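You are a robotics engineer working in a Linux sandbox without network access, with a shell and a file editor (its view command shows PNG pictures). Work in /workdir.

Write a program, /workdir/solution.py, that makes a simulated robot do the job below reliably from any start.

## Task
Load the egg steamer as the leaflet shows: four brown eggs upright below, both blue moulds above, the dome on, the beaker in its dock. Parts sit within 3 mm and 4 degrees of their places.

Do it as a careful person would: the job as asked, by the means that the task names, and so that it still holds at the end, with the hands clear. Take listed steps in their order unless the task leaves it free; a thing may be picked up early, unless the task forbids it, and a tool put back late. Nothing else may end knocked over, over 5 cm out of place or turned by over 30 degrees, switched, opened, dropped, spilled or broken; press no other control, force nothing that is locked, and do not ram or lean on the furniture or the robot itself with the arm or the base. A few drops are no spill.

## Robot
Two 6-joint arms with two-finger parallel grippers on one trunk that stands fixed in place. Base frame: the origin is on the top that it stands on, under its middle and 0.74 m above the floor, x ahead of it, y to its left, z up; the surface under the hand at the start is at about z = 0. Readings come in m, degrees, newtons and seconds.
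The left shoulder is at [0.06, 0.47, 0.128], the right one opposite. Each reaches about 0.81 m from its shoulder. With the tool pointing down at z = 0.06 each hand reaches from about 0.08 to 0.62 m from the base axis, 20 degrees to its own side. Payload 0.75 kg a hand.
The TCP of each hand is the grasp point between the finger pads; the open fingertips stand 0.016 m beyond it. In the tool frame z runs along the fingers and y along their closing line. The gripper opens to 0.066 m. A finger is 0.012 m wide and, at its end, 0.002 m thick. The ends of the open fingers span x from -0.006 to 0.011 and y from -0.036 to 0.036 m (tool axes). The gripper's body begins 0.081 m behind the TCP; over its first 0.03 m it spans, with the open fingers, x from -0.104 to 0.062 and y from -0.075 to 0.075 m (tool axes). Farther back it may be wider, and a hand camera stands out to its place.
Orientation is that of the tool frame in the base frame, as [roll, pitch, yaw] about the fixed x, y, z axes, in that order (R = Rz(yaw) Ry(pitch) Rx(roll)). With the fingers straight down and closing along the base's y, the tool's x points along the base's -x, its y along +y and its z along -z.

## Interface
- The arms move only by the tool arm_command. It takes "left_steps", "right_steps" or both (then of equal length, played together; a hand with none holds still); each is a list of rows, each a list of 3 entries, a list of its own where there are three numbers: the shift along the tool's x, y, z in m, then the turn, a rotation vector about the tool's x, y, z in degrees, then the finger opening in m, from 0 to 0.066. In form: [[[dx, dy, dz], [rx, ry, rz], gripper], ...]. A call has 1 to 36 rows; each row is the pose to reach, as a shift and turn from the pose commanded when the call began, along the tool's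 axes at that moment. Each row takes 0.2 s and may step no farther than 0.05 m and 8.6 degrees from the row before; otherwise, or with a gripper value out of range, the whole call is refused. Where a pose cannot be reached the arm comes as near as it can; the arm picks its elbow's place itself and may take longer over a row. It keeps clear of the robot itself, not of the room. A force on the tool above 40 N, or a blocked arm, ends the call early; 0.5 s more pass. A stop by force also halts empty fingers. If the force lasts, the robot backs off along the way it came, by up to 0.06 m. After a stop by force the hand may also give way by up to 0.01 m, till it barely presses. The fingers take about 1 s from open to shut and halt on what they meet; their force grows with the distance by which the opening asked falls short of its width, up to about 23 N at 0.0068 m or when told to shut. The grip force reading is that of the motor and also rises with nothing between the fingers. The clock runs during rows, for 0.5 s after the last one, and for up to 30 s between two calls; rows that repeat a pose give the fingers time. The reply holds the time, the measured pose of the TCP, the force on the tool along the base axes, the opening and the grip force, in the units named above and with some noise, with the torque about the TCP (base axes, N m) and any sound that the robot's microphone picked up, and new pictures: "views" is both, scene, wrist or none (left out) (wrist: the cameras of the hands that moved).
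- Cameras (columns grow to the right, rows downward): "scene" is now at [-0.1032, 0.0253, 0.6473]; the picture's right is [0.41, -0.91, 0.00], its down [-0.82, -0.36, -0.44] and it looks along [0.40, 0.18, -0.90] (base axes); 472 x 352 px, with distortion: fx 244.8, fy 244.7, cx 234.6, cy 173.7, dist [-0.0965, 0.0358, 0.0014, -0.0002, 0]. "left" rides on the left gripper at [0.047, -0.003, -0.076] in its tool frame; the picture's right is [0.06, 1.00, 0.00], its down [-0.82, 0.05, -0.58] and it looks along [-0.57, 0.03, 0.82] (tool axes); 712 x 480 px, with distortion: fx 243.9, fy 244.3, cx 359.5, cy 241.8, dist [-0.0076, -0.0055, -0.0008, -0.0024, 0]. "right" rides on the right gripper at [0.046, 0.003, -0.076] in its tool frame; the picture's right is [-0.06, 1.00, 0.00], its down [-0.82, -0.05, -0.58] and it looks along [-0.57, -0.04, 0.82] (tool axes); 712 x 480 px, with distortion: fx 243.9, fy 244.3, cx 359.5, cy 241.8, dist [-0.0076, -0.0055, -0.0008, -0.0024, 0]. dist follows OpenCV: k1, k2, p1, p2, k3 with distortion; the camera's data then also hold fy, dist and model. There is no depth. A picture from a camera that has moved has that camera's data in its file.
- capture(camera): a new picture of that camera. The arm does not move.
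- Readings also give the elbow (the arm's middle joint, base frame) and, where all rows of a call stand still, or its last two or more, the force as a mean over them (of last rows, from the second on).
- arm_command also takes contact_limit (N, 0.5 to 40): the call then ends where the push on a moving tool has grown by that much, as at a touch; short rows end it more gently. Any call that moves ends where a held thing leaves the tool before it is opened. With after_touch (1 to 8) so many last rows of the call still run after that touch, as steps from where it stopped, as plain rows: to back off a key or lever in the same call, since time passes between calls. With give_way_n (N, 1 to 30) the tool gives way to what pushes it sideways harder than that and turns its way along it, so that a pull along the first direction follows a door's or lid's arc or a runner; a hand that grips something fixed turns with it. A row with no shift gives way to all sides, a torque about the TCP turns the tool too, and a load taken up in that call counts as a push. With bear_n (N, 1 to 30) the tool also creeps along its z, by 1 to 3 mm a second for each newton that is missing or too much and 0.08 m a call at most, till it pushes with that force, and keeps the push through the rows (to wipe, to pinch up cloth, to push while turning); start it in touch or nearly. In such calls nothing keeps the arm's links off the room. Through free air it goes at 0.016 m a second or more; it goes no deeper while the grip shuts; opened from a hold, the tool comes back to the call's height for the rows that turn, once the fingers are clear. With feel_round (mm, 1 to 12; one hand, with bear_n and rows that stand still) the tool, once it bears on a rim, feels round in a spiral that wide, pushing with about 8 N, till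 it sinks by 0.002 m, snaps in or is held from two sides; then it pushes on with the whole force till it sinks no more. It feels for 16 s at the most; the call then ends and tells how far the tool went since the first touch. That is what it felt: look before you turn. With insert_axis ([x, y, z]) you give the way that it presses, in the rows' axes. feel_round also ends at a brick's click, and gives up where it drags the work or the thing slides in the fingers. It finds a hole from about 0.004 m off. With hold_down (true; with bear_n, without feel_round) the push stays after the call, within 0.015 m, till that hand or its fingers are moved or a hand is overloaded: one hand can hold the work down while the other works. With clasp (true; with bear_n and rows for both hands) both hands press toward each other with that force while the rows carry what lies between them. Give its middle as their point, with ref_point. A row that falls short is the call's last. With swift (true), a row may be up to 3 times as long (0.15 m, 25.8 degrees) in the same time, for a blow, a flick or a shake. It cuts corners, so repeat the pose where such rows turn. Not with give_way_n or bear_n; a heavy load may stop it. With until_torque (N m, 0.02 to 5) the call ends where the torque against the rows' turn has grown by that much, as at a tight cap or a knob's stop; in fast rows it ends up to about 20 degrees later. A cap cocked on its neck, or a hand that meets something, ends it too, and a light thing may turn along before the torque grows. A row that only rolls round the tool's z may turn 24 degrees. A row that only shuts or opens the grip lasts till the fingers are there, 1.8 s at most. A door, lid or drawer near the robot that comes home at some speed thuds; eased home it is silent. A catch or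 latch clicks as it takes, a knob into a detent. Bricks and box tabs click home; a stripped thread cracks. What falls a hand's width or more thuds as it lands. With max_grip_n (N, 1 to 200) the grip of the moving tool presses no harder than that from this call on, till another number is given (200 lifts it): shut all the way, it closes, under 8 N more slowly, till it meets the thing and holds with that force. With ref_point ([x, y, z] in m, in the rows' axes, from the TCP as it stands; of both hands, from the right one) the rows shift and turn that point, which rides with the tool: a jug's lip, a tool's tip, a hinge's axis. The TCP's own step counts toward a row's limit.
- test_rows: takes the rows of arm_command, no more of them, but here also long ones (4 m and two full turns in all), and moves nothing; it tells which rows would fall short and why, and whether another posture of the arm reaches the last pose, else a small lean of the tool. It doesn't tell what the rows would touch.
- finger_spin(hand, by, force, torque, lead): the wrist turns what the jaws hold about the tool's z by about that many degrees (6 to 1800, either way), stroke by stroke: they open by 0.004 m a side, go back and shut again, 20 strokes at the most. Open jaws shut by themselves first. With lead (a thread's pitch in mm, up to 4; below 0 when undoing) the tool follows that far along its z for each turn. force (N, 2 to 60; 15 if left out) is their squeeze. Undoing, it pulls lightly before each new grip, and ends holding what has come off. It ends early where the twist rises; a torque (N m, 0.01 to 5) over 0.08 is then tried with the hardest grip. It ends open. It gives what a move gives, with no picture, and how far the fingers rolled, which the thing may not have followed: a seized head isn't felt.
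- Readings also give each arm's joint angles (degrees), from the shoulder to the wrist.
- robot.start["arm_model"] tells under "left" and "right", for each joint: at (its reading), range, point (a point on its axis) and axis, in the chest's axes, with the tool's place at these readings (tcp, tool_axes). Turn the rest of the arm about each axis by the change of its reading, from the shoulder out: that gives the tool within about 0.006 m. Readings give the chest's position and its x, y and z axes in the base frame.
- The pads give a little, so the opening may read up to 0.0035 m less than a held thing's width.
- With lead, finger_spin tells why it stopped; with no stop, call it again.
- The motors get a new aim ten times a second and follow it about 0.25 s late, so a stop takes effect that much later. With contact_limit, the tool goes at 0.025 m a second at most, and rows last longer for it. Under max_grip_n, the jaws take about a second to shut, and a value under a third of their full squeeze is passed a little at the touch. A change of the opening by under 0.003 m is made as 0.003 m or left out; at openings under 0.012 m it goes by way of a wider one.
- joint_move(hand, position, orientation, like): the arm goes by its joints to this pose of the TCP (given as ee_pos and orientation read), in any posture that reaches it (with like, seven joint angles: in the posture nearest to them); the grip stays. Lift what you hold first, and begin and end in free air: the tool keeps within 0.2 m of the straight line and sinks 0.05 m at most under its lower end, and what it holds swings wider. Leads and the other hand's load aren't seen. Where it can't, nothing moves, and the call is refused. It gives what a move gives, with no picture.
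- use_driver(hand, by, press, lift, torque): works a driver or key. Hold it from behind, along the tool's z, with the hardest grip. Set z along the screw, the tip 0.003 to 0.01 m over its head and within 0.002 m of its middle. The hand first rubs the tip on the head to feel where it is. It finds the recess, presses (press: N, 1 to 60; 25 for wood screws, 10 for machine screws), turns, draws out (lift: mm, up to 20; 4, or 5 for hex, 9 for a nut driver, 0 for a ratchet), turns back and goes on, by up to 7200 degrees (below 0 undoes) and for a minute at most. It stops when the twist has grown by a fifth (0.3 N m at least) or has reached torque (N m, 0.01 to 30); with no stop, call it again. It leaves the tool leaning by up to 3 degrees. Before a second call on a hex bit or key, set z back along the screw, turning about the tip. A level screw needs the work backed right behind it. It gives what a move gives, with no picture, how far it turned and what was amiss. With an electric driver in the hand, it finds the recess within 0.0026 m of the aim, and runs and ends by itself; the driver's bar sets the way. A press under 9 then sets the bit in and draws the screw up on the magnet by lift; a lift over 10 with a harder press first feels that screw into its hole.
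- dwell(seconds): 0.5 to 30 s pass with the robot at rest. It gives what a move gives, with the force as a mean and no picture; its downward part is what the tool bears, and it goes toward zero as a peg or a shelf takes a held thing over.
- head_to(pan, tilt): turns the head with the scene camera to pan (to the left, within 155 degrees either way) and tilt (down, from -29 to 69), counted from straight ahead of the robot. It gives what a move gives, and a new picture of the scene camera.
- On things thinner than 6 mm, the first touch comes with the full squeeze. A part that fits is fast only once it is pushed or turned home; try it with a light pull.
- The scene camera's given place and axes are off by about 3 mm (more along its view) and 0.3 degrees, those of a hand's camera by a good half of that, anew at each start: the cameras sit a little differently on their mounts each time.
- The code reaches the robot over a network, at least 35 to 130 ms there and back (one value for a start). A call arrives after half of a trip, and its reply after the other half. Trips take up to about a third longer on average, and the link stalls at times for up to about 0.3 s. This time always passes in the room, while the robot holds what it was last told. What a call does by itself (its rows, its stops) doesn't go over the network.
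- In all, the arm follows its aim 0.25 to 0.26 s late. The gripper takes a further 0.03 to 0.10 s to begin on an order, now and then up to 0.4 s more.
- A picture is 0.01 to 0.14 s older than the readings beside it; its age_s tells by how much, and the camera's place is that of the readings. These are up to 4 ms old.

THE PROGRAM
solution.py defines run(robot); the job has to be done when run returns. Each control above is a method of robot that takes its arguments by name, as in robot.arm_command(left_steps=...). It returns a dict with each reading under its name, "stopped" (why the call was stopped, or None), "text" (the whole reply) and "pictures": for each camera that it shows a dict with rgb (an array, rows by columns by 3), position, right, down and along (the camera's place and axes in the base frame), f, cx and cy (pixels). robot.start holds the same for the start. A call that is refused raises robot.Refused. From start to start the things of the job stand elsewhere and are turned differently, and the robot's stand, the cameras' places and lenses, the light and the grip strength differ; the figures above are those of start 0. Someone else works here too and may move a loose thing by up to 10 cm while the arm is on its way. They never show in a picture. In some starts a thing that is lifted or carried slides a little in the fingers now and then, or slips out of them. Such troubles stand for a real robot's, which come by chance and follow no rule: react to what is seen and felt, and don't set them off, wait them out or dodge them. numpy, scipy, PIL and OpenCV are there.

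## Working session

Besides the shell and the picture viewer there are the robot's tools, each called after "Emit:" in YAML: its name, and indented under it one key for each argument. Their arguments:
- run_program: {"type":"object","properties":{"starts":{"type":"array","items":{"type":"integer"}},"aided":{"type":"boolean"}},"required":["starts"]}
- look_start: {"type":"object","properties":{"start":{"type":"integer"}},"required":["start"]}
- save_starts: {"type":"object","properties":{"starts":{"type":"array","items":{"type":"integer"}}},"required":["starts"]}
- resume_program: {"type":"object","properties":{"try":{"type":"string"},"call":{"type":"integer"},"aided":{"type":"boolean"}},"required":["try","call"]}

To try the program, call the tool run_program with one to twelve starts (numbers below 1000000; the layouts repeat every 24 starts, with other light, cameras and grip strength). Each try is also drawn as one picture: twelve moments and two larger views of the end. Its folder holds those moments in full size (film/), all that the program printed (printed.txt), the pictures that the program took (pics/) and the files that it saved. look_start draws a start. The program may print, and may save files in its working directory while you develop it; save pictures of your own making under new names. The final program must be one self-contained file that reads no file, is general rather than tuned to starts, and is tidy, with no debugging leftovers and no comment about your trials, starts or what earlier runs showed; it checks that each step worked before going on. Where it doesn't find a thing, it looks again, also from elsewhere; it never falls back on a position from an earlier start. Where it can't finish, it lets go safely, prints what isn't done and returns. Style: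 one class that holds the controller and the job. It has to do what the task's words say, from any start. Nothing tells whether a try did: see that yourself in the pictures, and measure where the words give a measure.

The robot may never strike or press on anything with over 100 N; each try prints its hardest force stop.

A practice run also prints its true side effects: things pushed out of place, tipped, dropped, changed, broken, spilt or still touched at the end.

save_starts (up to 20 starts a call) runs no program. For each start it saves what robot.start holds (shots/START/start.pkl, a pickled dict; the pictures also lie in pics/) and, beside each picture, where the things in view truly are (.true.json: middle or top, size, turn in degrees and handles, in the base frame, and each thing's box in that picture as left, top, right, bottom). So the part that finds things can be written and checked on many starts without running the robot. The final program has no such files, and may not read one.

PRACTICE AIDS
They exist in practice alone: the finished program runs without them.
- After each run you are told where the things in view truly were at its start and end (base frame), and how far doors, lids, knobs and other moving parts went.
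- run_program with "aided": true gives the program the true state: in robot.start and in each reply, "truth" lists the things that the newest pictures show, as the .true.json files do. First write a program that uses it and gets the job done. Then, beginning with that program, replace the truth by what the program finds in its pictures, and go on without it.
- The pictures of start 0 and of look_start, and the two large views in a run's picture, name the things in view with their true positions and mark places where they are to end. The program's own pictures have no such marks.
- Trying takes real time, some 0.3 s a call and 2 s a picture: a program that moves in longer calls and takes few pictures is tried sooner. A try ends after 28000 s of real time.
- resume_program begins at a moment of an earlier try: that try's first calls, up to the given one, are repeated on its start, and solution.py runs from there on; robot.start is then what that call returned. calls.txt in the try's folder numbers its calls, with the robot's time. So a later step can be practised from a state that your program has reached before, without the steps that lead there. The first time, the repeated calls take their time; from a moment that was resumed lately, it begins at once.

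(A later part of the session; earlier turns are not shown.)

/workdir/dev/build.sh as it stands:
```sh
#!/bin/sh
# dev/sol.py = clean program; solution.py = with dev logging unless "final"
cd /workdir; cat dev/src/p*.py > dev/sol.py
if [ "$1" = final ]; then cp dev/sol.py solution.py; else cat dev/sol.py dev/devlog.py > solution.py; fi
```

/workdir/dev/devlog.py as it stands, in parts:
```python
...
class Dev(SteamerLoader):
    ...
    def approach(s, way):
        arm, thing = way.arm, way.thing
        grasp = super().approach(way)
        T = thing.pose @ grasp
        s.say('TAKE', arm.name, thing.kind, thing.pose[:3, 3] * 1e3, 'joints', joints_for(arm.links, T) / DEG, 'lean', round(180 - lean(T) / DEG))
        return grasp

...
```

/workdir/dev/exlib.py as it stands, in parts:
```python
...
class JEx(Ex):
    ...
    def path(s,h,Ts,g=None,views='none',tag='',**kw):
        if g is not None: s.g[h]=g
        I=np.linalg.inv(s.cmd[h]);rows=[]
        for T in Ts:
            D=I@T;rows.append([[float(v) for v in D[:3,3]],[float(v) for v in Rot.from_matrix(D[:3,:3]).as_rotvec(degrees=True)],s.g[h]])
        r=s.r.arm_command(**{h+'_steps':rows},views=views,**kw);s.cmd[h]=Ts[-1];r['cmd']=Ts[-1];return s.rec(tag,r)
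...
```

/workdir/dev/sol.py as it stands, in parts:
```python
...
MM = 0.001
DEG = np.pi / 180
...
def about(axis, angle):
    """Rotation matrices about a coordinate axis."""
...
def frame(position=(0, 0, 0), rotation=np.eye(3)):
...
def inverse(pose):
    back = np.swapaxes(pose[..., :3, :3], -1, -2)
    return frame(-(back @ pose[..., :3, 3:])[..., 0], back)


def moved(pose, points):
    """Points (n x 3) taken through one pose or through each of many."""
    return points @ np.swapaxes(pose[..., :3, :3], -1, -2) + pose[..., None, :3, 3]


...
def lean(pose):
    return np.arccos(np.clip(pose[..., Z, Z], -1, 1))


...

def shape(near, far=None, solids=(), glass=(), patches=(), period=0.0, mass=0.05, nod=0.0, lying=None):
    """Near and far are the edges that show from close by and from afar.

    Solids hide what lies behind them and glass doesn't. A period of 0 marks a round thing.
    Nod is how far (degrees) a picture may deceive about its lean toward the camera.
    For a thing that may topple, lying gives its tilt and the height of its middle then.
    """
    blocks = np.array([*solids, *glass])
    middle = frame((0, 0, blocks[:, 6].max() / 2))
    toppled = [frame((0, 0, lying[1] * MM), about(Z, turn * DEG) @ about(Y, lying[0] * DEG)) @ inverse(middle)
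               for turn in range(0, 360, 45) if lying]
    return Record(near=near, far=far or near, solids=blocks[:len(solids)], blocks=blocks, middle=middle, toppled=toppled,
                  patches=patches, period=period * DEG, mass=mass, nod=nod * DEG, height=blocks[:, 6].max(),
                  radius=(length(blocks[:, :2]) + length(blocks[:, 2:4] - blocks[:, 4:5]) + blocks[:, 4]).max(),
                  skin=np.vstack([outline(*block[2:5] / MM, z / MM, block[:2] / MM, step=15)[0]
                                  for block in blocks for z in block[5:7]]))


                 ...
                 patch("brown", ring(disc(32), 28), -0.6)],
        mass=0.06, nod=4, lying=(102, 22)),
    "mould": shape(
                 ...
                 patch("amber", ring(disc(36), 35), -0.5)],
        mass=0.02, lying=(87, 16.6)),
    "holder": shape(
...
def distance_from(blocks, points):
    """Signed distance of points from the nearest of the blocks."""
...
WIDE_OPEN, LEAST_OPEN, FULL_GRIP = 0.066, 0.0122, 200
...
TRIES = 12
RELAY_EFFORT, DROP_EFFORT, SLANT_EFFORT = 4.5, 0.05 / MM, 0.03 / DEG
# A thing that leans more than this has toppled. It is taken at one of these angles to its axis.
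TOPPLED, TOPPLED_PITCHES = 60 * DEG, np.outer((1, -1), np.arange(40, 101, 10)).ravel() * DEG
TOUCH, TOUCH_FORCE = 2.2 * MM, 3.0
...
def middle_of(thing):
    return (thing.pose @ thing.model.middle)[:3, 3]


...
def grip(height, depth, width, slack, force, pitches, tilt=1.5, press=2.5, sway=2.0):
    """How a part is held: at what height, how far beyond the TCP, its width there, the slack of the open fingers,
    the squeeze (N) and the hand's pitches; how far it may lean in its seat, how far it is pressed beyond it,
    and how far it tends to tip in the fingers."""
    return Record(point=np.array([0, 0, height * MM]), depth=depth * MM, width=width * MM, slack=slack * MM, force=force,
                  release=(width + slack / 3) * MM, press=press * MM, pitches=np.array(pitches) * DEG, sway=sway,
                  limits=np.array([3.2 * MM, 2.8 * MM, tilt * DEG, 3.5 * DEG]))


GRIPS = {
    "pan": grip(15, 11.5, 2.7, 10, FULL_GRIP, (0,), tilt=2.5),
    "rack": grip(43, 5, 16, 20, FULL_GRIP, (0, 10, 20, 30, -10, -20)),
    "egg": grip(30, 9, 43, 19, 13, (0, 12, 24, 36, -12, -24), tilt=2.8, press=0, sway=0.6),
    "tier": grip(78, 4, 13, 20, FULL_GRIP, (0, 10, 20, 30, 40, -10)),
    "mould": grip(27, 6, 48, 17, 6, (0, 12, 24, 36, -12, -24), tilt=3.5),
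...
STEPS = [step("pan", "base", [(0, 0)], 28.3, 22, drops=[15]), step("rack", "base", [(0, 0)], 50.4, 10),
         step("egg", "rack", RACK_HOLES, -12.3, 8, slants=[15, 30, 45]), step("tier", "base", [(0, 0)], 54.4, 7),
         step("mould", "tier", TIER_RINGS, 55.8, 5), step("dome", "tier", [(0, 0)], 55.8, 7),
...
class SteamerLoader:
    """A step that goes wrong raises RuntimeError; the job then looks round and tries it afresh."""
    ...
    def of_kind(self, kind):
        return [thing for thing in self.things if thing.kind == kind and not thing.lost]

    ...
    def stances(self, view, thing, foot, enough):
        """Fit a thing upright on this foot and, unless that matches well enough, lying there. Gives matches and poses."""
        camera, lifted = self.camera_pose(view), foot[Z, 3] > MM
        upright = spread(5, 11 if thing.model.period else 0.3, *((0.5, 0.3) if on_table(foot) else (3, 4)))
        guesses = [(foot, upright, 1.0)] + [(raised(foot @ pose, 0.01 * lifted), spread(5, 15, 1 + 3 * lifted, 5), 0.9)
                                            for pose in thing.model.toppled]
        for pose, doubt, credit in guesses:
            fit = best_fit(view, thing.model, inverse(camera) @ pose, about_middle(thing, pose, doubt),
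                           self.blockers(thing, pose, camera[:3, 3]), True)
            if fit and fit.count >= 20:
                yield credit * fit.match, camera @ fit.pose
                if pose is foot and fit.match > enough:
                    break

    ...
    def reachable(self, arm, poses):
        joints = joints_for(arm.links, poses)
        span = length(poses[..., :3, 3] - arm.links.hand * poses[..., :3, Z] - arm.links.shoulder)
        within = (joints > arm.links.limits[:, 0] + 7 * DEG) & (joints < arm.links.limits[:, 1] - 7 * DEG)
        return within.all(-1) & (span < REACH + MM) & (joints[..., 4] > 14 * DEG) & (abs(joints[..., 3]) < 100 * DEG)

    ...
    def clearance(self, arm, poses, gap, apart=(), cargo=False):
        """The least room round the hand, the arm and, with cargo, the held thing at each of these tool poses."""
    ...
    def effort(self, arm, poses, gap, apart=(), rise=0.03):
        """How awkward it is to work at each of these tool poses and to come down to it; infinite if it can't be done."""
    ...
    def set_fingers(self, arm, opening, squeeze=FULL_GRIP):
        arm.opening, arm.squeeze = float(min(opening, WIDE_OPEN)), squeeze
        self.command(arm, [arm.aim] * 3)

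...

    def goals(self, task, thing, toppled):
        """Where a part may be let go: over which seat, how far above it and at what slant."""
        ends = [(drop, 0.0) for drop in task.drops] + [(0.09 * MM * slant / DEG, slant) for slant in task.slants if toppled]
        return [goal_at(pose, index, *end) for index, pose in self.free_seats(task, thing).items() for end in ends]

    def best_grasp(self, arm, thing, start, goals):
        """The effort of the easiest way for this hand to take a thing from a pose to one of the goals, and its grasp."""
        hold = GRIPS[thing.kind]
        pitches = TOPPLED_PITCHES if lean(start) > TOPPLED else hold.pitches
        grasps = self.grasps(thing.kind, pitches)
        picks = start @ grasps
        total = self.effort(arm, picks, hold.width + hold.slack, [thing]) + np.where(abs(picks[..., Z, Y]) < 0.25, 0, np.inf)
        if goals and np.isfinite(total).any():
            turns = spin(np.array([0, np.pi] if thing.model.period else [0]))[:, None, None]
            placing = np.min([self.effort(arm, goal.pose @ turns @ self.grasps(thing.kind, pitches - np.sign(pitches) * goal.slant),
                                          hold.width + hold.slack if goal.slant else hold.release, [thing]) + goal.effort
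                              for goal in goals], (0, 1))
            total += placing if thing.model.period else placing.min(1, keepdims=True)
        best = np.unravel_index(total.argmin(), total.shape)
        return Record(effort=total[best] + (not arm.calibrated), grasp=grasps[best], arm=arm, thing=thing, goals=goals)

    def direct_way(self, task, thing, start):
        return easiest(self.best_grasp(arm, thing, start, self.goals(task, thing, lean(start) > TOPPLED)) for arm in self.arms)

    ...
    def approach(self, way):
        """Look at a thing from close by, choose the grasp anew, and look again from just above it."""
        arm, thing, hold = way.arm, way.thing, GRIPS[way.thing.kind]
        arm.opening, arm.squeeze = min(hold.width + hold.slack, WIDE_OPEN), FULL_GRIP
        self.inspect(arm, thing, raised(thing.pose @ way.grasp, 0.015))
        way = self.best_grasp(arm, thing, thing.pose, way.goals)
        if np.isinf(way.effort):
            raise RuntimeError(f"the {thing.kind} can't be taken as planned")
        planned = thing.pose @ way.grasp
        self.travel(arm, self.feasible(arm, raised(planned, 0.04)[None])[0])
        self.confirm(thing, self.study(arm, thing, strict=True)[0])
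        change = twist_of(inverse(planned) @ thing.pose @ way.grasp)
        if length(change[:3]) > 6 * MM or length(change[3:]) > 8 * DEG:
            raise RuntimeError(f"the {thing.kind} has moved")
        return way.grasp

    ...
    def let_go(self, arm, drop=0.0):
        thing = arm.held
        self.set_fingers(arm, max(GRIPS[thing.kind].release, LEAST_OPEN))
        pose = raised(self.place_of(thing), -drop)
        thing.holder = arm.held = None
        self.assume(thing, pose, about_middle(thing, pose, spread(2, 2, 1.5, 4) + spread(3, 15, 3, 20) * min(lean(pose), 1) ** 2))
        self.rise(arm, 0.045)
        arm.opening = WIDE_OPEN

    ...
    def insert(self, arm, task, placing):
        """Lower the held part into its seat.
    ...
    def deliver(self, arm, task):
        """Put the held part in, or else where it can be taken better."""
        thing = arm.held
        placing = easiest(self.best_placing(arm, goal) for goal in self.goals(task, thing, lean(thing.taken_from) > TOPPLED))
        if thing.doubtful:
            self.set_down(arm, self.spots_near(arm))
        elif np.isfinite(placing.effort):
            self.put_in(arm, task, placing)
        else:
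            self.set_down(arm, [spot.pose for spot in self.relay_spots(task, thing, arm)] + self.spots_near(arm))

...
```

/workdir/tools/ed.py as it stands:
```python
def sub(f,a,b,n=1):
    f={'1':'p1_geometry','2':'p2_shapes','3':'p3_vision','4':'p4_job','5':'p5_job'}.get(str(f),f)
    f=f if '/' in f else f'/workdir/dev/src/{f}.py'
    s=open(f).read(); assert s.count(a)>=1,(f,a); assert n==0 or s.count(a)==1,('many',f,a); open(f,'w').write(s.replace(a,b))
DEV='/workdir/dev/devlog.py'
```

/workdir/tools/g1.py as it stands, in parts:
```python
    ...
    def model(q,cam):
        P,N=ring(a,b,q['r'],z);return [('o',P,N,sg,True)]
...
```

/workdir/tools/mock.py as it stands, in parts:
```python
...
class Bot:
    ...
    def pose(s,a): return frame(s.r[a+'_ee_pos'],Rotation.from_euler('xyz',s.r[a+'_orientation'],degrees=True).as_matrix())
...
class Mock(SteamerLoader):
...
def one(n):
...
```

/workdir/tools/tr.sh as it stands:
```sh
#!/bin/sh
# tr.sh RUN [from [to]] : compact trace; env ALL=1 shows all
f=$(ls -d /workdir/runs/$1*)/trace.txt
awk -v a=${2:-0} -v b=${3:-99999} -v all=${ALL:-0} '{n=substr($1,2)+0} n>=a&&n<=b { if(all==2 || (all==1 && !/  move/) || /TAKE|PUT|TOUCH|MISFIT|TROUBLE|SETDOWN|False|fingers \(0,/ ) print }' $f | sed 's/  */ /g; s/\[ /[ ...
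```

Emit:
run_program:
  starts: [13,14,15,16]
  aided: true

```text
start 13: the program ran to its end; ended at 583 s after 291 calls; force stops 0; side effects: none; picture: runs/024_start13/film.png
truly, at the start (base frame, m): egg steamer base middle [0.384, 0.135, 0.031], turned -90.0 degrees; water pan middle [0.28, 0.34, 0.01], turned -91.0 degrees; egg rack middle [0.427, 0.327, 0.025], turned -92.0 degrees; brown egg middle [0.16, 0.138, 0.028], turned 56.0 degrees; brown egg middle [0.091, 0.13, 0.028], turned 174.0 degrees; brown egg middle [0.154, 0.215, 0.028], turned -139.0 degrees; brown egg middle [0.138, -0.091, 0.028], turned 19.0 degrees; upper tier middle [0.416, -0.072, 0.045], turned -99.0 degrees; blue egg bite mould middle [0.229, 0.212, 0.015], turned -89.0 degrees; blue egg bite mould middle [0.241, 0.118, 0.015], turned -92.0 degrees; steamer dome middle [0.383, 0.517, 0.034], turned -44.0 degrees; water beaker middle [0.237, 0.052, 0.03], turned -109.0 degrees; wooden egg holder middle [0.265, -0.055, 0.01], turned -90.0 degrees; leaflet middle [0.613, 0.165, 0.133], turned -88.0 degrees; waffle iron top middle [0.344, -0.24, 0.012], turned -90.0 degrees; lamp cap middle [0.205, -0.38, 0.008], turned -90.0 degrees
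truly, at the end (base frame, m): egg steamer base middle [0.384, 0.135, 0.031], turned -90.0 degrees; egg rack middle [0.383, 0.158, 0.075], turned -90.0 degrees; brown egg middle [0.353, 0.125, 0.067], turned -55.0 degrees; brown egg middle [0.413, 0.124, 0.067], turned -141.0 degrees; brown egg middle [0.353, 0.193, 0.066], turned -68.0 degrees; brown egg middle [0.413, 0.192, 0.066], turned 64.0 degrees; upper tier middle [0.416, -0.072, 0.045], turned -99.0 degrees; blue egg bite mould middle [0.229, 0.212, 0.015], turned -89.0 degrees; blue egg bite mould middle [0.241, 0.118, 0.015], turned -92.0 degrees; steamer dome middle [0.383, 0.517, 0.034], turned -44.0 degrees; water beaker middle [0.237, 0.052, 0.03], turned -109.0 degrees; clamp knob middle [0.21, -0.5, 0.011], turned -90.0 degrees; pin cap middle [0.205, -0.44, 0.009], turned -90.0 degrees; lower waffle plate middle [0.305, -0.405, 0.006], turned -90.0 degrees; lamp cap middle [0.205, -0.38, 0.008], turned -90.0 degrees; waffle iron base middle [0.382, -0.59, 0.045], turned -90.0 degrees
Trouble: DEV drop
Trouble: DEV drop
Trouble: the egg isn't where it was
Trouble: the egg isn't where it was
Trouble: there is no way to bring the egg to its place
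Trouble: there is no way to bring the egg to its place
Trouble: there is no way to bring the egg to its place
Trouble: there is no way to bring the egg to its place
The steamer is loaded.
cpu 178.14806973900002 calls 292 pictures 113

start 14: the program ran to its end; ended at 341 s after 195 calls; force stops 0; side effects: none; picture: runs/024_start14/film.png
truly, at the start (base frame, m): egg steamer base middle [0.379, 0.23, 0.031], turned -93.0 degrees; water pan middle [0.259, 0.434, 0.01], turned -103.0 degrees; egg rack middle [0.416, 0.444, 0.025], turned -88.0 degrees; brown egg middle [0.128, 0.307, 0.028], turned -29.0 degrees; brown egg middle [0.165, 0.126, 0.028], turned 6.0 degrees; brown egg middle [0.259, 0.252, 0.028], turned 95.0 degrees; brown egg middle [0.079, 0.106, 0.028], turned 23.0 degrees; upper tier middle [0.409, 0.03, 0.045], turned -92.0 degrees; blue egg bite mould middle [0.23, 0.315, 0.015], turned -90.0 degrees; blue egg bite mould middle [0.194, -0.1, 0.015], turned 8.0 degrees; steamer dome middle [0.295, 0.623, 0.034], turned 89.0 degrees; water beaker middle [0.235, 0.163, 0.03], turned -97.0 degrees; waffle iron base middle [0.382, -0.49, 0.045], turned -90.0 degrees; leaflet middle [0.619, -0.46, 0.133], turned -90.0 degrees; upper waffle plate middle [0.44, -0.305, 0.023], turned -90.0 degrees; lower waffle plate middle [0.305, -0.305, 0.006], turned -90.0 degrees
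truly, at the end (base frame, m): egg steamer base middle [0.379, 0.23, 0.031], turned -93.0 degrees; water pan middle [0.38, 0.252, 0.038], turned -92.0 degrees; egg rack middle [0.379, 0.253, 0.075], turned -93.0 degrees; brown egg middle [0.408, 0.217, 0.066], turned -25.0 degrees; brown egg middle [0.411, 0.285, 0.066], turned 64.0 degrees; brown egg middle [0.348, 0.22, 0.067], turned 61.0 degrees; brown egg middle [0.351, 0.288, 0.067], turned 119.0 degrees; upper tier middle [0.409, 0.03, 0.045], turned -92.0 degrees; blue egg bite mould middle [0.23, 0.315, 0.015], turned -90.0 degrees; blue egg bite mould middle [0.194, -0.1, 0.015], turned 8.0 degrees; steamer dome middle [0.296, 0.624, 0.034], turned 89.0 degrees; water beaker middle [0.235, 0.163, 0.03], turned -97.0 degrees; clamp knob middle [0.21, -0.4, 0.011], turned -90.0 degrees; waffle iron base middle [0.382, -0.49, 0.045], turned -90.0 degrees; pin cap middle [0.205, -0.34, 0.009], turned -90.0 degrees; drip tray middle [0.267, -0.64, 0.01], turned -90.0 degrees
Trouble: DEV drop
Trouble: DEV drop
The steamer is loaded.
cpu 72.902393387 calls 196 pictures 72

start 15: the program ran to its end; ended at 467 s after 246 calls; force stops 0; side effects: none; picture: runs/024_start15/film.png
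truly, at the start (base frame, m): egg steamer base middle [0.349, 0.137, 0.031], turned -85.0 degrees; water pan middle [0.262, 0.363, 0.01], turned -101.0 degrees; egg rack middle [0.42, 0.34, 0.025], turned -90.0 degrees; brown egg middle [0.152, 0.147, 0.028], turned 16.0 degrees; brown egg middle [0.132, -0.147, 0.028], turned -75.0 degrees; brown egg middle [0.105, -0.042, 0.028], turned 17.0 degrees; brown egg middle [0.21, -0.197, 0.028], turned 116.0 degrees; upper tier middle [0.427, -0.095, 0.045], turned -91.0 degrees; blue egg bite mould middle [0.217, 0.231, 0.015], turned 21.0 degrees; blue egg bite mould middle [0.096, 0.274, 0.015], turned -102.0 degrees; steamer dome middle [0.351, 0.519, 0.034], turned -7.0 degrees; water beaker middle [0.224, 0.124, 0.03], turned -20.0 degrees; upper waffle plate middle [0.44, -0.405, 0.023], turned -90.0 degrees; waffle iron base middle [0.382, -0.59, 0.045], turned -90.0 degrees; lower waffle plate middle [0.305, -0.405, 0.006], turned -90.0 degrees; leaflet middle [0.619, -0.56, 0.133], turned -90.0 degrees
truly, at the end (base frame, m): egg steamer base middle [0.349, 0.137, 0.031], turned -85.0 degrees; egg rack middle [0.347, 0.161, 0.075], turned -85.0 degrees; brown egg middle [0.314, 0.192, 0.066], turned 50.0 degrees; brown egg middle [0.32, 0.124, 0.067], turned 67.0 degrees; brown egg middle [0.38, 0.129, 0.066], turned 29.0 degrees; brown egg middle [0.374, 0.197, 0.066], turned -105.0 degrees; upper tier middle [0.427, -0.095, 0.045], turned -91.0 degrees; blue egg bite mould middle [0.217, 0.231, 0.015], turned 21.0 degrees; blue egg bite mould middle [0.096, 0.274, 0.015], turned -104.0 degrees; steamer dome middle [0.351, 0.519, 0.034], turned -7.0 degrees; water beaker middle [0.224, 0.124, 0.03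], turned -20.0 degrees; clamp knob middle [0.21, -0.5, 0.011], turned -90.0 degrees; pin cap middle [0.205, -0.44, 0.009], turned -90.0 degrees; lower waffle plate middle [0.305, -0.405, 0.006], turned -90.0 degrees; lamp cap middle [0.205, -0.38, 0.008], turned -90.0 degrees; waffle iron base middle [0.382, -0.59, 0.045], turned -90.0 degrees
Trouble: DEV drop
Trouble: the egg doesn't sit well
Trouble: DEV drop
The steamer is loaded.
cpu 127.628968927 calls 247 pictures 92

start 16: the program ran to its end; ended at 442 s after 240 calls; force stops 0; side effects: none; picture: runs/024_start16/film.png
truly, at the start (base frame, m): egg steamer base middle [0.37, 0.137, 0.031], turned -92.0 degrees; water pan middle [0.243, 0.401, 0.01], turned 119.0 degrees; egg rack middle [0.418, 0.333, 0.025], turned -91.0 degrees; brown egg middle [0.066, -0.096, 0.028], turned -96.0 degrees; brown egg middle [0.224, 0.072, 0.028], turned -14.0 degrees; brown egg middle [0.165, -0.087, 0.028], turned 115.0 degrees; brown egg middle [0.312, -0.088, 0.031], turned -87.0 degrees; upper tier middle [0.424, -0.076, 0.045], turned -89.0 degrees; blue egg bite mould middle [0.143, 0.189, 0.015], turned 2.0 degrees; blue egg bite mould middle [0.244, 0.174, 0.015], turned -78.0 degrees; steamer dome middle [0.452, 0.51, 0.034], turned -77.0 degrees; water beaker middle [0.126, 0.028, 0.03], turned -175.0 degrees; wooden egg holder middle [0.277, -0.056, 0.01], turned -87.0 degrees; waffle iron top middle [0.344, -0.24, 0.012], turned -90.0 degrees; leaflet middle [0.612, 0.157, 0.133], turned -89.0 degrees; lower waffle plate middle [0.305, -0.405, 0.006], turned -90.0 degrees
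truly, at the end (base frame, m): egg steamer base middle [0.37, 0.137, 0.031], turned -92.0 degrees; egg rack middle [0.371, 0.161, 0.075], turned -92.0 degrees; brown egg middle [0.399, 0.126, 0.066], turned -47.0 degrees; brown egg middle [0.342, 0.196, 0.066], turned -160.0 degrees; brown egg middle [0.402, 0.194, 0.066], turned 133.0 degrees; brown egg middle [0.339, 0.129, 0.066], turned -160.0 degrees; upper tier middle [0.424, -0.076, 0.045], turned -89.0 degrees; blue egg bite mould middle [0.143, 0.189, 0.015], turned 2.0 degrees; blue egg bite mould middle [0.244, 0.174, 0.015], turned -78.0 degrees; steamer dome middle [0.452, 0.51, 0.034], turned -77.0 degrees; water beaker middle [0.126, 0.028, 0.03], turned -175.0 degrees; clamp knob middle [0.21, -0.5, 0.011], turned -90.0 degrees; pin cap middle [0.205, -0.44, 0.009], turned -90.0 degrees; lower waffle plate middle [0.305, -0.405, 0.006], turned -90.0 degrees; lamp cap middle [0.205, -0.38, 0.008], turned -90.0 degrees; waffle iron base middle [0.382, -0.59, 0.045], turned -90.0 degrees
Trouble: DEV drop
Trouble: DEV drop
Trouble: the egg doesn't sit well
The steamer is loaded.
cpu 90.837896847 calls 241 pictures 87
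```

```bash
cd /workdir; for s in 13 15; do echo == $s; C=150 tools/tr.sh 024_start$s 55 | grep -v "fingers\|TOUCH" | head -75; done
```

```text
== 13
[56 t100] MISFIT rack [0.8 0.1 0.5 0.1] [0.7 -0.1 -0.2 0.5 0.] | true [384. 158. 75.] tilt 0 est-true [-0.3 0.6 0.2]
[61 t109] TAKE left egg [153.7 216. -0.] joints [-69.8 -3.6 133.5 0. 50.1 5.3] lean 0
[69 t122] TROUBLE DEV drop
[70 t122] search S egg False [288.1 291.6 70.4] 6 [0.17, 0.16, 0.15]
[74 t144] STANCE TAKE egg 97 -> 102 -30 | true [321. 266. 22.] tilt 102 est-true [0.4 1.3 -0.9]
[80 t157] TAKE left egg [159.4 138.6 -0.] joints [-73.3 8.6 117.6 0. 53.8 -29.] lean 0
[88 t171] TROUBLE DEV drop
[91 t182] STANCE TAKE egg 98 -> 105 -67 | true [266. 319. 22.] tilt 101 est-true [-1. 1.8 -0.7]
[97 t199] TAKE left egg [255.2 345.8 27.1] joints [-38.6 2.6 129.1 3.2 59.9 27.6] lean 12
[101 t205] PUT left egg 0 0.00405 45 effort 2.57 joints [-46.8 13.4 109.2 15.7 23.4 -20.9]
[109 t216] MISFIT egg* [2.9 1.5 44.8 0.] [-16.9 0.2 9.6 -1.1 44.8] | true [415. 124. 72.] tilt 44 est-true [0.1 0.4 -1.]
[115 t226] MISFIT egg [4. 3.4 47.2 0.] [10.9 12.5 12.4 36.9 -29.5] | true [416. 122. 70.] tilt 49 est-true [0.1 1.5 -1.1]
[120 t269] see l egg False n31 m0.94 s81 n30 m0.97 s20 [-14.2 6.2 6.7 10.7 32.8 0.3] | true [416. 122. 70.] tilt 49 est-true [0.7 -0.2 1.8]
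[120 t269] TROUBLE the egg isn't where it was
[123 t280] STANCE TAKE egg 94 -> 114 -27 | true [416. 122. 70.] tilt 49 est-true [2.2 0.6 0.7]
[125 t286] see l egg False n40 m0.35 s14 n40 m0.90 s30 [9.6 12.5 4. 28. -16.9 -8.5] | true [416. 122. 70.] tilt 49 est-true [2.1 0.7 0.7]
[125 t286] TROUBLE the egg isn't where it was
[128 t297] STANCE TAKE egg 3 -> 105 -26 | true [416. 122. 70.] tilt 49 est-true [2. 0.9 0.2]
[130 t303] MISFIT egg [5.8 4.5 103. 0.] [8.1 20. 38.8 65.1 121.1] | true [416. 122. 70.] tilt 49 est-true [1.9 1.1 0.4]
[138 t326] TAKE left egg [396.1 135.6 81.4] joints [-45.7 45.4 49.5 4.1 100.1 -13.6] lean 16
[142 t332] PUT left egg 2 0.00405 45 effort 4.85 joints [-18.8 37.7 80. -46.7 92.5 129.4]
[149 t343] MISFIT egg* [1.2 0.1 45. 0.] [-20.1 -4.4 8.3 -9.5 44.] | true [415. 192. 67.] tilt 20 est-true [-0.5 2.2 3.1]
[153 t348] STANCE TAKE egg 45 -> 16 39 | true [415. 192. 67.] tilt 19 est-true [-0.1 1.2 -0.8]
[155 t354] MISFIT egg [1.9 0.5 16.5 0.] [-5.4 4.4 1.7 12.9 10.2] | true [415. 192. 67.] tilt 19 est-true [0.2 1.8 -0.5]
[161 t372] TAKE left egg [409.1 189.7 40.] joints [-35.5 23.2 87. -5. 71.4 -77.] lean 5
[165 t378] PUT left egg 1 0.0 0 effort 1.34 joints [-54.6 19.4 94.4 12.5 61.5 -67.5]
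[173 t387] MISFIT egg* [0.5 0.3 0.2 0.] [0. 0.4 0.3 -0.2 -0.] | true [353. 124. 67.] tilt 2 est-true [0.7 2.9 -1.]
[179 t397] MISFIT egg [0.3 0.6 0.7 0.] [0.4 -0. 0.6 0.5 -0.5] | true [353. 124. 67.] tilt 2 est-true [0.6 2.7 -0.7]
[184 t404] TAKE left egg [90.8 131.4 -0.] joints [-84.8 7.7 118.9 0. 53.4 3.7] lean 0
[188 t410] PUT left egg 0 0.0 0 effort 0.7 joints [-44. 30.6 75. -0.4 74.5 1.]
[196 t420] MISFIT egg* [0.7 2.3 0.2 0.] [0.3 -0.6 2.3 0.1 0.2] | true [413. 123. 68.] tilt 1 est-true [0.8 2.5 0.3]
[204 t427] MISFIT egg* [0.1 0. 0.2 0.] [0.1 -0. 0. 0.2 -0.1] | true [413. 123. 67.] tilt 1 est-true [0.2 2.6 -0.9]
[210 t438] MISFIT egg [0.3 0.2 2. 0.] [0.3 0.7 0.2 1.8 -0.9] | true [413. 123. 67.] tilt 1 est-true [0.2 2.5 -0.7]
[215 t447] TAKE left egg [138.4 -90.9 -0.] joints [-82.4 39.4 67.7 1. 61. -4.7] lean 12
[219 t453] PUT left egg 2 0.0 0 effort 0.93 joints [-38.2 14.9 101.1 0.5 52. -0.5]
[227 t464] MISFIT egg* [0.9 0.5 0.1 0.] [0.5 -0.8 0.5 -0.1 -0.] | true [414. 191. 67.] tilt 0 est-true [0.1 2. 0.2]
[233 t475] MISFIT egg [0.3 1. 1. 0.] [0.4 -0.4 1. -0.9 -0.2] | true [413. 192. 67.] tilt 0 est-true [0.5 1.9 0.7]
[234 t475] TROUBLE there is no way to bring the egg to its place
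[235 t475] TROUBLE there is no way to bring the egg to its place
[236 t475] TROUBLE there is no way to bring the egg to its place
[241 t506] TROUBLE there is no way to bring the egg to its place
[246 t514] TAKE left egg [296.5 282.2 28.2] joints [-35.7 6.7 121.9 -4.1 50.7 -3.7] lean 3
[250 t520] PUT left egg 3 0.00405 45 effort 4.14 joints [-59.8 2.4 130.8 71.7 36.3 -104.8]
[260 t533] MISFIT egg* [2.5 1.7 43.5 0.] [-16.9 1.4 9.4 1.4 43.5] | true [355. 193. 72.] tilt 41 est-true [0.4 2. 0.2]
[266 t543] MISFIT egg [3.7 2.3 43.3 0.] [2.7 15.3 9.9 43. -5.6] | true [357. 192. 69.] tilt 44 est-true [-0.4 2. -0.2]
[271 t551] TAKE left egg [338.9 196.8 49.4] joints [-36.6 16.6 97.8 -12.9 69.2 -9.9] lean 12
[276 t558] PUT left egg 3 0.0 0 effort 2.56 joints [-56.6 3.5 125.4 49.4 36.3 -86.1]
[284 t566] MISFIT egg* [0.8 0.3 0.2 0.] [0.7 -0.5 0.3 -0.1 -0.1] | true [353. 193. 66.] tilt 0 est-true [1.4 1. 1.6]
[290 t576] MISFIT egg [0.8 0.3 0.9 0.] [-0.1 -0.5 -0.6 0.3 -0.8] | true [353. 193. 66.] tilt 0 est-true [1.2 0.7 0.8]
== 15
[57 t102] TAKE left egg [145.3 146.1 -0.] joints [-75.2 6.9 120. 0. 53.1 -15.2] lean 0
[66 t117] TROUBLE DEV drop
[75 t144] TAKE left egg [166.4 338. 28.4] joints [-33.3 0.1 136.5 -15.4 66.1 7.] lean 26
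[79 t149] PUT left egg 0 0.00405 45 effort 2.32 joints [-51.2 9.6 113.6 19.9 26.9 -36.5]
[86 t159] MISFIT egg* [3.3 1.3 44.6 0.] [-15.6 4.8 9.4 10.9 43.3] | true [382. 128. 71.] tilt 39 est-true [-5.3 -0.4 0.1]
[92 t169] MISFIT egg [3.7 3.5 43.7 0.] [10.8 11.3 11.2 33. -28.7] | true [383. 127. 69.] tilt 42 est-true [-6.1 0.3 0.3]
[97 t180] TAKE left egg [361.6 139.1 49.1] joints [-45.3 40.3 59.4 -4.2 99.2 -6.2] lean 19
[101 t185] PUT left egg 3 0.0 0 effort 0.83 joints [-46.6 -3.3 128.2 -6. 31.4 12.5]
[109 t196] MISFIT egg* [0.3 0.5 0.2 0.] [-0.2 -0.2 0.5 0.1 -0.2] | true [313. 192. 67.] tilt 2 est-true [-5.8 -0. -0.5]
[115 t206] MISFIT egg [0.4 0.2 2.9 0.] [-0.7 -0.7 0.3 -2.1 1.9] | true [313. 192. 66.] tilt 3 est-true [-5.9 0.1 0.1]
[115 t206] TROUBLE the egg doesn't sit well
[116 t206] search S egg False [205.9 -200.1 -0.] 0 [0.22, 0.22, 0.22]
[122 t257] MISFIT egg [0.3 0.2 2.8 0.] [-0.6 -0.9 0.2 -2.3 1.5] | true [313. 192. 66.] tilt 3 est-true [-5.8 0.3 -0.3]
[127 t266] TAKE left egg [99.2 -42.8 -0.] joints [-85.6 37.2 70.7 -0. 72.1 -25.7] lean 0
[131 t271] PUT left egg 0 0.0 0 effort 0.62 joints [-47.4 24.6 84.9 -0.2 70.3 0.2]
[139 t281] MISFIT egg* [0.2 0.5 0.3 0.] [0.3 0. 0.5 0.2 -0.2] | true [379. 129. 67.] tilt 0 est-true [-5.8 0.1 0.1]
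[145 t291] MISFIT egg [0.2 0.1 2.9 0.] [0.2 1.3 -0.1 2.8 -0.8] | true [379. 129. 66.] tilt 1 est-true [-5.7 0.1 0.4]
[150 t301] TAKE left egg [126.9 -149.1 -0.] joints [-83.4 43.5 62.7 -1.8 49.8 4.2] lean 24
[158 t317] TROUBLE DEV drop
[162 t326] STANCE TAKE egg 0 -> 89 -117 | true [144. 307. 21.] tilt 84 est-true [-7.6 -1.2 -0.2]
[165 t336] TAKE left egg [148.9 331.3 19.] joints [-80. 8.1 131.9 13.1 75.8 -146.2] lean 37
[169 t341] PUT left egg 2 0.0026999999999999997 30 effort 1.68 joints [-33. 21.4 91.8 -17.7 77.2 -54.3]
[177 t353] MISFIT egg* [1.1 0.3 30. 0.] [-12.6 3.1 4. 7.2 29.1] | true [372. 196. 70.] tilt 30 est-true [-5.9 0.6 0.]
[183 t363] MISFIT egg [2.3 2.7 26.6 0.] [4.1 -9.4 5.6 -24.3 -10.8] | true [372. 196. 68.] tilt 27 est-true [-6.8 -0. 1.7]
[188 t373] TAKE left egg [376.7 201.7 44.5] joints [-43.1 13.2 101.8 2.5 61.8 -76.6] lean 4
[193 t379] PUT left egg 1 0.0 0 effort 1.06 joints [-62. 29.5 79.9 16.9 87.7 42.5]
[201 t394] MISFIT egg* [0.2 0.4 0.5 0.] [-0.4 -0.2 0.4 -0.4 0.2] | true [321. 124. 67.] tilt 0 est-true [-7.8 -0.1 0.4]
[207 t404] MISFIT egg [0.4 0.2 1.9 0.] [-0.8 -1. 0.2 -1.7 0.8] | true [321. 124. 67.] tilt 0 est-true [-7.6 -0.2 0.]
[212 t411] TAKE left egg [205.7 -199.7 0.] joints [-78.5 51.3 52.3 3.9 40.5 -6.4] lean 36
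[216 t416] SETDOWN left egg 55
[227 t436] TAKE left egg [160.7 61.1 -0.] joints [-76.2 20.5 99.4 0. 60.1 -2.8] lean 0
[231 t441] PUT left egg 2 0.0 0 effort 0.44 joints [-41.7 15.1 99.4 -0. 65. -46.7]
[239 t452] MISFIT egg* [0.5 0.4 0.7 0.] [0.8 -0.2 -0.9 -0.1 -0.7] | true [374. 197. 66.] tilt 0 est-true [-6.8 0.4 0.2]
[245 t462] MISFIT egg [0.2 0.3 0.1 0.] [0.1 -0.2 -0.8 -0.1 0.] | true [374. 197. 66.] tilt 0 est-true [-6.4 0.1 0.3]
```

```bash
cd /workdir; python3 - <<'E'
import sys; sys.path.insert(0,'tools')
from ed import *
sub(2,"period=0.0, mass=0.05, nod=0.0, lying=None):","period=0.0, mass=0.05, nod=0.0, lying=()):")
sub(2,"For a thing that may topple, lying gives its tilt and the height of its middle then.","For a thing that may topple, lying lists its tilts and the heights of its middle then.")
sub(2,'''    toppled = [frame((0, 0, lying[1] * MM), about(Z, turn * DEG) @ about(Y, lying[0] * DEG)) @ inverse(middle)
               for turn in range(0, 360, 45) if lying]''','''    toppled = [frame((0, 0, height * MM), about(Z, turn * DEG) @ about(Y, tilt * DEG)) @ inverse(middle)
               for tilt, height in lying for turn in range(0, 360, 45)]''')
sub(2,"lying=(102, 22))","lying=[(102, 22), (45, 21)])")
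sub(2,"lying=(87, 16.6))","lying=[(87, 16.6)])")
sub(4,"for pose in thing.model.toppled]","for pose in thing.model.toppled if lifted or lean(pose) > TOPPLED]")
sub(4,'''# A thing that leans more than this has toppled. It is taken at one of these angles to its axis.
TOPPLED, TOPPLED_PITCHES = 60 * DEG,''','''# A thing that leans more than this has toppled. It may also be taken at these angles to its axis.
TOPPLED, TOPPLED_PITCHES = 30 * DEG,''')
sub(4,"if lifted or lean(pose) > TOPPLED]","if lifted or lean(pose) > 2 * TOPPLED]")
sub(4,"slants=[15, 30, 45])","slants=[15, 30, 45, 60, 75])")
sub(5,'''    def goals(self, task, thing, toppled):
        """Where a part may be let go: over which seat, how far above it and at what slant."""
        ends = [(drop, 0.0) for drop in task.drops] + [(0.09 * MM * slant / DEG, slant) for slant in task.slants if toppled]
''','''    def goals(self, task, thing, start):
        """Where a part taken from this pose may be let go: over which seat, how far above it and at what slant."""
        slants = task.slants[task.slants < lean(start) - 20 * DEG]
        ends = [(drop, 0.0) for drop in task.drops] + [(min(slant / DEG, 55) * 0.09 * MM, slant) for slant in slants]
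''')
sub(5,"pitches = TOPPLED_PITCHES if lean(start) > TOPPLED else hold.pitches","pitches = np.r_[hold.pitches, TOPPLED_PITCHES] if lean(start) > TOPPLED else hold.pitches")
sub(5,'''        if goals and np.isfinite(total).any():
''','''        useful = np.isfinite(total).any(1)
        if goals and useful.any():
            pitches, grasps, total = pitches[useful[:len(pitches)]], grasps[useful], total[useful]
''')
sub(5,"self.goals(task, thing, lean(start) > TOPPLED)","self.goals(task, thing, start)")
sub(5,"self.goals(task, thing, lean(thing.taken_from) > TOPPLED)","self.goals(task, thing, thing.taken_from)")
sub(5,"pitches[useful[:len(pitches)]]","pitches[useful]")
E
dev/build.sh; grep -n "TOPPLED" dev/sol.py; cat tools/mock.py | head -60
```

```text
740:TOPPLED, TOPPLED_PITCHES = 30 * DEG, np.outer((1, -1), np.arange(40, 101, 10)).ravel() * DEG
1070:                                            for pose in thing.model.toppled if lifted or lean(pose) > 2 * TOPPLED]
1108:                    yield score, pose if lean(pose) > TOPPLED else level
1432:        pitches = np.r_[hold.pitches, TOPPLED_PITCHES] if lean(start) > TOPPLED else hold.pitches
"""mock.py [shift] starts... : planner only, ideal arms, true poses"""
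from dv import *
import sol,os
sol.LAG*=0
class Bot:
    class Refused(Exception): pass
    def __init__(s,n):
        s.start=pickle.load(open(f'/workdir/shots/{n}/start.pkl','rb'));s.r=dict(s.start);s.rows=s.calls=s.pics=0
    def pose(s,a): return frame(s.r[a+'_ee_pos'],Rotation.from_euler('xyz',s.r[a+'_orientation'],degrees=True).as_matrix())
    def arm_command(s,**k):
        for a in('left','right'):
            if a+'_steps' in k:
                R=k[a+'_steps'];T=np.array([np.zeros(6)]+[np.r_[r[0],np.array(r[1])*DEG] for r in R]);P=s.pose(a)@pose_of(T);d=twist_of(inverse(P[:-1])@P[1:])
                assert length(d[:,:3]).max()<.05 and length(d[:,3:]).max()<8.6*DEG and length(np.diff(T[:,:3],axis=0)).max()<.05
                if length(np.diff(T[:,3:],axis=0)).max()>8.6*DEG: s.rv=length(np.diff(T[:,3:],axis=0)).max()/DEG
                s.r[a+'_ee_pos']=P[-1,:3,3];s.r[a+'_orientation']=Rotation.from_matrix(P[-1,:3,:3]).as_euler('xyz',degrees=True);s.r[a+'_finger_gap']=R[-1][2] or s.width;s.rows+=len(R);s.calls+=1
        return {**s.r,'stopped':None}
class Mock(SteamerLoader):
    def look(s,arm=None):
        s.robot.pics+=1
        if not hasattr(s,'sv'): p=s.robot.start['pictures']['scene'];s.sv=view_of(p);s.sv.arm=None;s.sv.as_read=camera_as_read(p)
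        return s.sv
    def learn_lag(s,*a): pass
    def measure(s,*a): return True
    def settle_turn(s,v,t): t.fresh=False
    def search(s,v,t):
        for i,(k,P) in enumerate(s.T):
            if k==t.kind: s.assume(t,P,spread(1,1));del s.T[i];return
    def approach(s,w):
        arm,t=w.arm,w.thing;g=super().approach(w)
        s.robot.width=GRIPS[t.kind].width;s.out.append(f"{t.kind}{'R'*(arm.name=='right')}{round(180-lean(t.pose@g)/DEG) or ''}{'L'*bool(lean(t.pose)>1)}");return g
    def settle_stance(s,*a): pass
    def lose(s,t): pass
    def put_in(s,arm,task,p):
        i=p.goal;s.drop=i.drop
        if i.slant: s.out[-1]+=f's{i.slant/DEG:.0f}'
        if task.kind=='beaker': s.out[-1]+=f'd{i.drop*1e3:.0f}'
        if p.effort>1.5: s.out[-1]+=f'({p.effort:.1f})'
        super().put_in(arm,task,p)
    def vantage(s,*a):
        v=super().vantage(*a)
        if v is None: s.out.append('(nv)')
        return v
    def touch_down(s,arm,goal):
        if not s.__dict__.pop('drop',0): goal=raised(goal,GRIPS[arm.held.kind].press)
        return super().touch_down(arm,goal)
    def set_down(s,*a): s.out[-1]+='>';super().set_down(*a)
    def route(s,arm,goal):
        p=super().route(arm,goal);c=s.clearance(arm,p,max(arm.gap,arm.opening),cargo=True)
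        if c.min()<min(.004,c[0]-.001,c[-1]-.001): s.out.append(f'!room{c.min()*1e3:.0f}')
        s.top=max(s.top,p[:,2,3].max() if arm.held else 0)
        return p
    def attempt(s,f,*a):
        try: f(*a);return True
        except RuntimeError as e:
            if s.out[-1:]!=[f'[{e}]']: s.out.append(f'[{e}]')
            return False
def truth(n):
    T={}
    for c in('scene','left','right'):
```

```bash
cd /workdir; sed -n 60,200p tools/mock.py; (time LYING=egg timeout 560 python3 tools/mock.py 11 12 20 13 3 7) 2>&1 | cut -c1-250
```

```text
    for c in('scene','left','right'):
        for t in (lambda j:j if isinstance(j,list) else j['things'])(json.load(open(f'/workdir/shots/{n}/pics/000_{c}.true.json'))): T[t['name'],tuple(t['centre'])]=t
    T=list(T.values());o=true_things(T)
    for t in T:
        if t['name']=='leaflet' and t['centre'][1]>-.1: o.append(('leaflet',frame([*t['centre'][:2],0],about(Z,(t['yaw']+90)*DEG))@frame((-.0965,0,0))))
    return o
def one(n):
    j=Mock(Bot(n));j.T=truth(n);j.out=[];j.top=0;t=time.time();note=''
    miss=[k for k,(c,_) in SOUGHT.items() if sum(x[0]==k for x in j.T)<c]
    if miss:
        v=j.look()
        for k in SOUGHT:
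            for th in [x for x in j.things if x.kind==k]:
                j.search(v,th)
        for th in j.things:
            if th.lost: SteamerLoader.search(j,v,th)
        j.things=[th for th in j.things if not th.lost];j.T=[];note=''
    else:
        for th in j.things: j.search(None,th)
    if os.environ.get('MOVE'):
        rg=np.random.default_rng(n+int(os.environ.get('SEED',0)));th=j.of_kind(os.environ['MOVE'])[0]
        for _ in range(300):
            a=rg.uniform(0,7);P=frame(np.r_[np.cos(a),np.sin(a),0]*rg.uniform(.06,.1))@th.pose
            if j.vacant(moved(P,th.model.skin),th,.008).all(): th.pose=P;note+=str(np.round(P[:2,3]*1e3));break
    if os.environ.get('LYING'):
        kind=os.environ['LYING'];rg=np.random.default_rng(n+int(os.environ.get('SEED',0)));th=j.of_kind(kind)[rg.integers(len(j.of_kind(kind)))]
        for _ in range(300):
            c=np.array([rg.uniform(.08,.33),rg.uniform(-.1,.45),0])
            if j.vacant(c[None],th,.029).all() and length(c[:2]-(.06,.47))>.17: break
        h=rg.uniform(0,7);th.pose=frame(c)@spin(h)@th.model.toppled[0];th.fresh=False;note+=f'{np.round(c[:2]*1e3)} {np.degrees(wrapped(h)):.0f}'
        if kind=='egg': j.steps_left=lambda:[t for t in SteamerLoader.steps_left(j) if t.kind in('pan','rack','egg')]
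    sol.TRIES=4
    import io,contextlib
    with contextlib.redirect_stdout(io.StringIO()) as f: j.run()
    return f"{n} {note} {' '.join(j.out)} {'' if 'loaded' in f.getvalue() else 'FAIL'} top{j.top:.2f} {time.time()-t:.0f}s {getattr(j.robot,'rv','')}"
if __name__=='__main__':
    from multiprocessing import Pool
    with Pool(2) as P:
        for r in P.imap(one,[int(a) for a in sys.argv[1:]] or range(24)): print(r,flush=True)
11 [205. 231.] 12 pan(1.8) rack egg egg egg12 [there is no way to bring the egg to its place] FAIL top0.16 16s 
12 [125.  92.] 92 pan(1.9) rack egg egg egg24 [there is no way to bring the egg to its place] FAIL top0.16 12s 
20 [211. 125.] 29 pan(1.8) rack egg egg egg [there is no way to bring the egg to its place] FAIL top0.19 18s 
13 [145. -58.] 20 pan(1.8) rack egg32Ls45(2.0) egg5s15 egg3 egg egg egg  top0.16 28s 
3 [188. 163.] 64 pan(1.8) rack egg32Ls45(2.0) egg21s15 egg3 egg egg egg12  top0.16 35s 
7 [136.  65.] -10 pan(1.8) rack egg12Ls75(2.7) egg25Ls30 egg18 egg egg egg  top0.21 33s 

real	1m17.641s
user	2m19.748s
sys	0m0.384s
```

```bash
cd /workdir; cat > /tmp/s8.py <<'E'
import sys,os; sys.path.insert(0,'/workdir/tools')
os.environ['LYING']='egg'
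import mock; from mock import *
def choose(s,task):
    if task.kind=='egg':
        for th in s.of_kind('egg'):
            if lean(th.pose)>1:
                arm=s.arms[0];pitches=np.r_[GRIPS['egg'].pitches,TOPPLED_PITCHES];picks=(th.pose@s.grasps('egg',pitches)).reshape(-1,4,4)
                ok=(abs(picks[:,Z,Y])<.25)&(picks[:,Z,Z]<-.45);picks=picks[ok]
                print('near',[(o.kind,round(1e3*distance_from(o.model.blocks,moved(inverse(o.pose),middle_of(th)[None]))[0])) for o in s.things if o is not th and not o.lost and distance_from(o.model.blocks,moved(inverse(o.pose),middle_of(th)[None]))[0]<.06],file=sys.stderr)
                print(np.round(180-lean(picks)/DEG).astype(int),s.reachable(arm,picks)*1,np.round(s.clearance(arm,picks,.062,[th])*1e3).astype(int),sep='\n',file=sys.stderr)
        raise SystemExit
    return SteamerLoader.choose(s,task)
Mock.choose=choose
for n in (11,12,20):
    try: one(n)
    except SystemExit: pass
E
python3 /tmp/s8.py 2>&1 | cut -c1-220
```

```text
near [('mould', 46), ('beaker', 42)]
[62 52 42 32 22 12  2 62 52 42 32 22 12  2]
[1 1 1 1 1 1 1 1 1 1 1 1 1 1]
[-32 -16 -13  -6   0  -1  -1 -19 -13  -9  -1  -1   0  -1]
near [('mould', 31)]
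[62 52 42 32 22 12  2 62 52 42 32 22 12  2]
[0 0 0 0 1 0 0 0 0 0 0 1 1 1]
[-32  -8  -7  -1  -1   0   0  -5  -4  -3  -1  -1  -1   0]
near [('holder', 45), ('egg', 49), ('beaker', 34)]
[62 52 42 32 22 12  2 62 52 42 32 22 12  2]
[1 1 1 1 1 1 1 1 1 1 1 1 1 1]
[-32 -16 -12 -10   1  -1   0 -19  -9  -8  -3   0  -1  -1]
```

```bash
cd /workdir; python3 - <<'E'
import sys; sys.path.insert(0,'tools')
from ed import *
sub(5,'''        """The effort of the easiest way for this hand to take a thing from a pose to one of the goals, and its grasp."""
''','''        """The easiest way for this hand to take a thing from a pose to one of the goals: its effort, grasp and opening."""
''')
sub(5,'''        total = self.effort(arm, picks, hold.width + hold.slack, [thing]) + np.where(abs(picks[..., Z, Y]) < 0.25, 0, np.inf)
        useful = np.isfinite(total).any(1)
''','''        for opening, extra in ((hold.opening, 0), (hold.narrow, NARROW_EFFORT)):
            total = self.effort(arm, picks, opening, [thing]) + np.where(abs(picks[..., Z, Y]) < 0.25, extra, np.inf)
            useful = np.isfinite(total).any(1)
            if useful.any():
                break
''')
sub(5,"hold.width + hold.slack if goal.slant else hold.release","hold.opening if goal.slant else hold.release",0)
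sub(5,"grasp=grasps[best], arm=arm,","grasp=grasps[best], opening=opening, arm=arm,")
sub(5,'''        arm, thing, hold = way.arm, way.thing, GRIPS[way.thing.kind]
        arm.opening, arm.squeeze = min(hold.width + hold.slack, WIDE_OPEN), FULL_GRIP
''','''        arm, thing = way.arm, way.thing
        arm.opening, arm.squeeze = way.opening, FULL_GRIP
''')
sub(5,'''        planned = thing.pose @ way.grasp
''','''        arm.opening, planned = way.opening, thing.pose @ way.grasp
''')
sub(5,"self.set_fingers(arm, max(GRIPS[thing.kind].release, LEAST_OPEN))","self.set_fingers(arm, GRIPS[thing.kind].release)")
sub(4,'''    return Record(point=np.array([0, 0, height * MM]), depth=depth * MM, width=width * MM, slack=slack * MM, force=force,
                  release=(width + slack / 3) * MM, press=press * MM, pitches=np.array(pitches) * DEG, sway=sway,
''','''    opening, narrow, release = np.clip((width + slack / np.array([1, 2.2, 3])) * MM, LEAST_OPEN, WIDE_OPEN).tolist()
    return Record(point=np.array([0, 0, height * MM]), depth=depth * MM, width=width * MM, force=force, press=press * MM,
                  opening=opening, narrow=narrow, release=release, pitches=np.array(pitches) * DEG, sway=sway,
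''')
sub(4,"RELAY_EFFORT, DROP_EFFORT, SLANT_EFFORT = 4.5, 0.05 / MM, 0.03 / DEG","RELAY_EFFORT, NARROW_EFFORT, DROP_EFFORT, SLANT_EFFORT = 4.5, 2.0, 0.05 / MM, 0.03 / DEG")
E
dev/build.sh; grep -n "\.slack" dev/sol.py | head; (time LYING=egg timeout 570 python3 tools/mock.py) 2>&1 | cut -c1-250
```

```text
962:            fit.slack = slack
967:        self.doubt[thing.slot, thing.slot] += fit.slack
1004:            fit = self.fit(view, thing, self.slack_of(thing))
1009:            self.assume(thing, pose @ quarters[votes.argmax()], self.slack_of(thing) / 2)
1013:        fit = self.fit(view, thing, self.slack_of(thing))
1044:        return [self.measure(view, thing, self.slack_of(thing),
1129:            self.assume(thing, pose, self.slack_of(thing) / 2)
0 [ 88. 301.] 70 [there is no way to bring the pan to its place] FAIL top0.00 5s 
1 [182. 202.] 11 [there is no way to bring the pan to its place] FAIL top0.00 5s 
2 [103. 230.] -68 [there is no way to bring the pan to its place] FAIL top0.00 0s 
3 [188. 163.] 64 [there is no way to bring the pan to its place] FAIL top0.00 1s 
4 [174. 341.] 70 [there is no way to bring the pan to its place] FAIL top0.00 0s 
5 [176. 125.] 18 [there is no way to bring the pan to its place] FAIL top0.00 5s 
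6 [166. 103.] 150 [there is no way to bring the pan to its place] FAIL top0.00 0s 
7 [136.  65.] -10 [there is no way to bring the pan to its place] FAIL top0.00 5s 
8 [178. 141.] 149 [there is no way to bring the pan to its place] FAIL top0.00 5s 
9 [152. 232.] -48 [there is no way to bring the pan to its place] FAIL top0.00 5s 
10 [114. 279.] -22 [there is no way to bring the pan to its place] FAIL top0.00 5s 
11 [205. 231.] 12 [there is no way to bring the pan to its place] FAIL top0.00 5s 
12 [125.  92.] 92 [there is no way to bring the pan to its place] FAIL top0.00 0s 
13 [145. -58.] 20 [there is no way to bring the pan to its place] FAIL top0.00 0s 
14 [170. 287.] -15 [there is no way to bring the pan to its place] FAIL top0.00 5s 
15 [ 91. 214.] 59 [there is no way to bring the pan to its place] FAIL top0.00 5s 
16 [167. 242.] 9 [there is no way to bring the pan to its place] FAIL top0.00 0s 
17 [172.  18.] 155 [there is no way to bring the pan to its place] FAIL top0.00 5s 
18 [239. -31.] -109 [there is no way to bring the pan to its place] FAIL top0.00 5s 
19 [95. 71.] -72 [there is no way to bring the pan to its place] FAIL top0.00 0s 
20 [211. 125.] 29 [there is no way to bring the pan to its place] FAIL top0.00 5s 
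21 [102. 247.] 33 [there is no way to bring the pan to its place] FAIL top0.00 0s 
22 [130. -51.] -98 [there is no way to bring the pan to its place] FAIL top0.00 1s 
23 [108. 259.] -18 [there is no way to bring the pan to its place] FAIL top0.00 0s 

real	0m35.430s
user	1m5.640s
sys	0m0.768s
```

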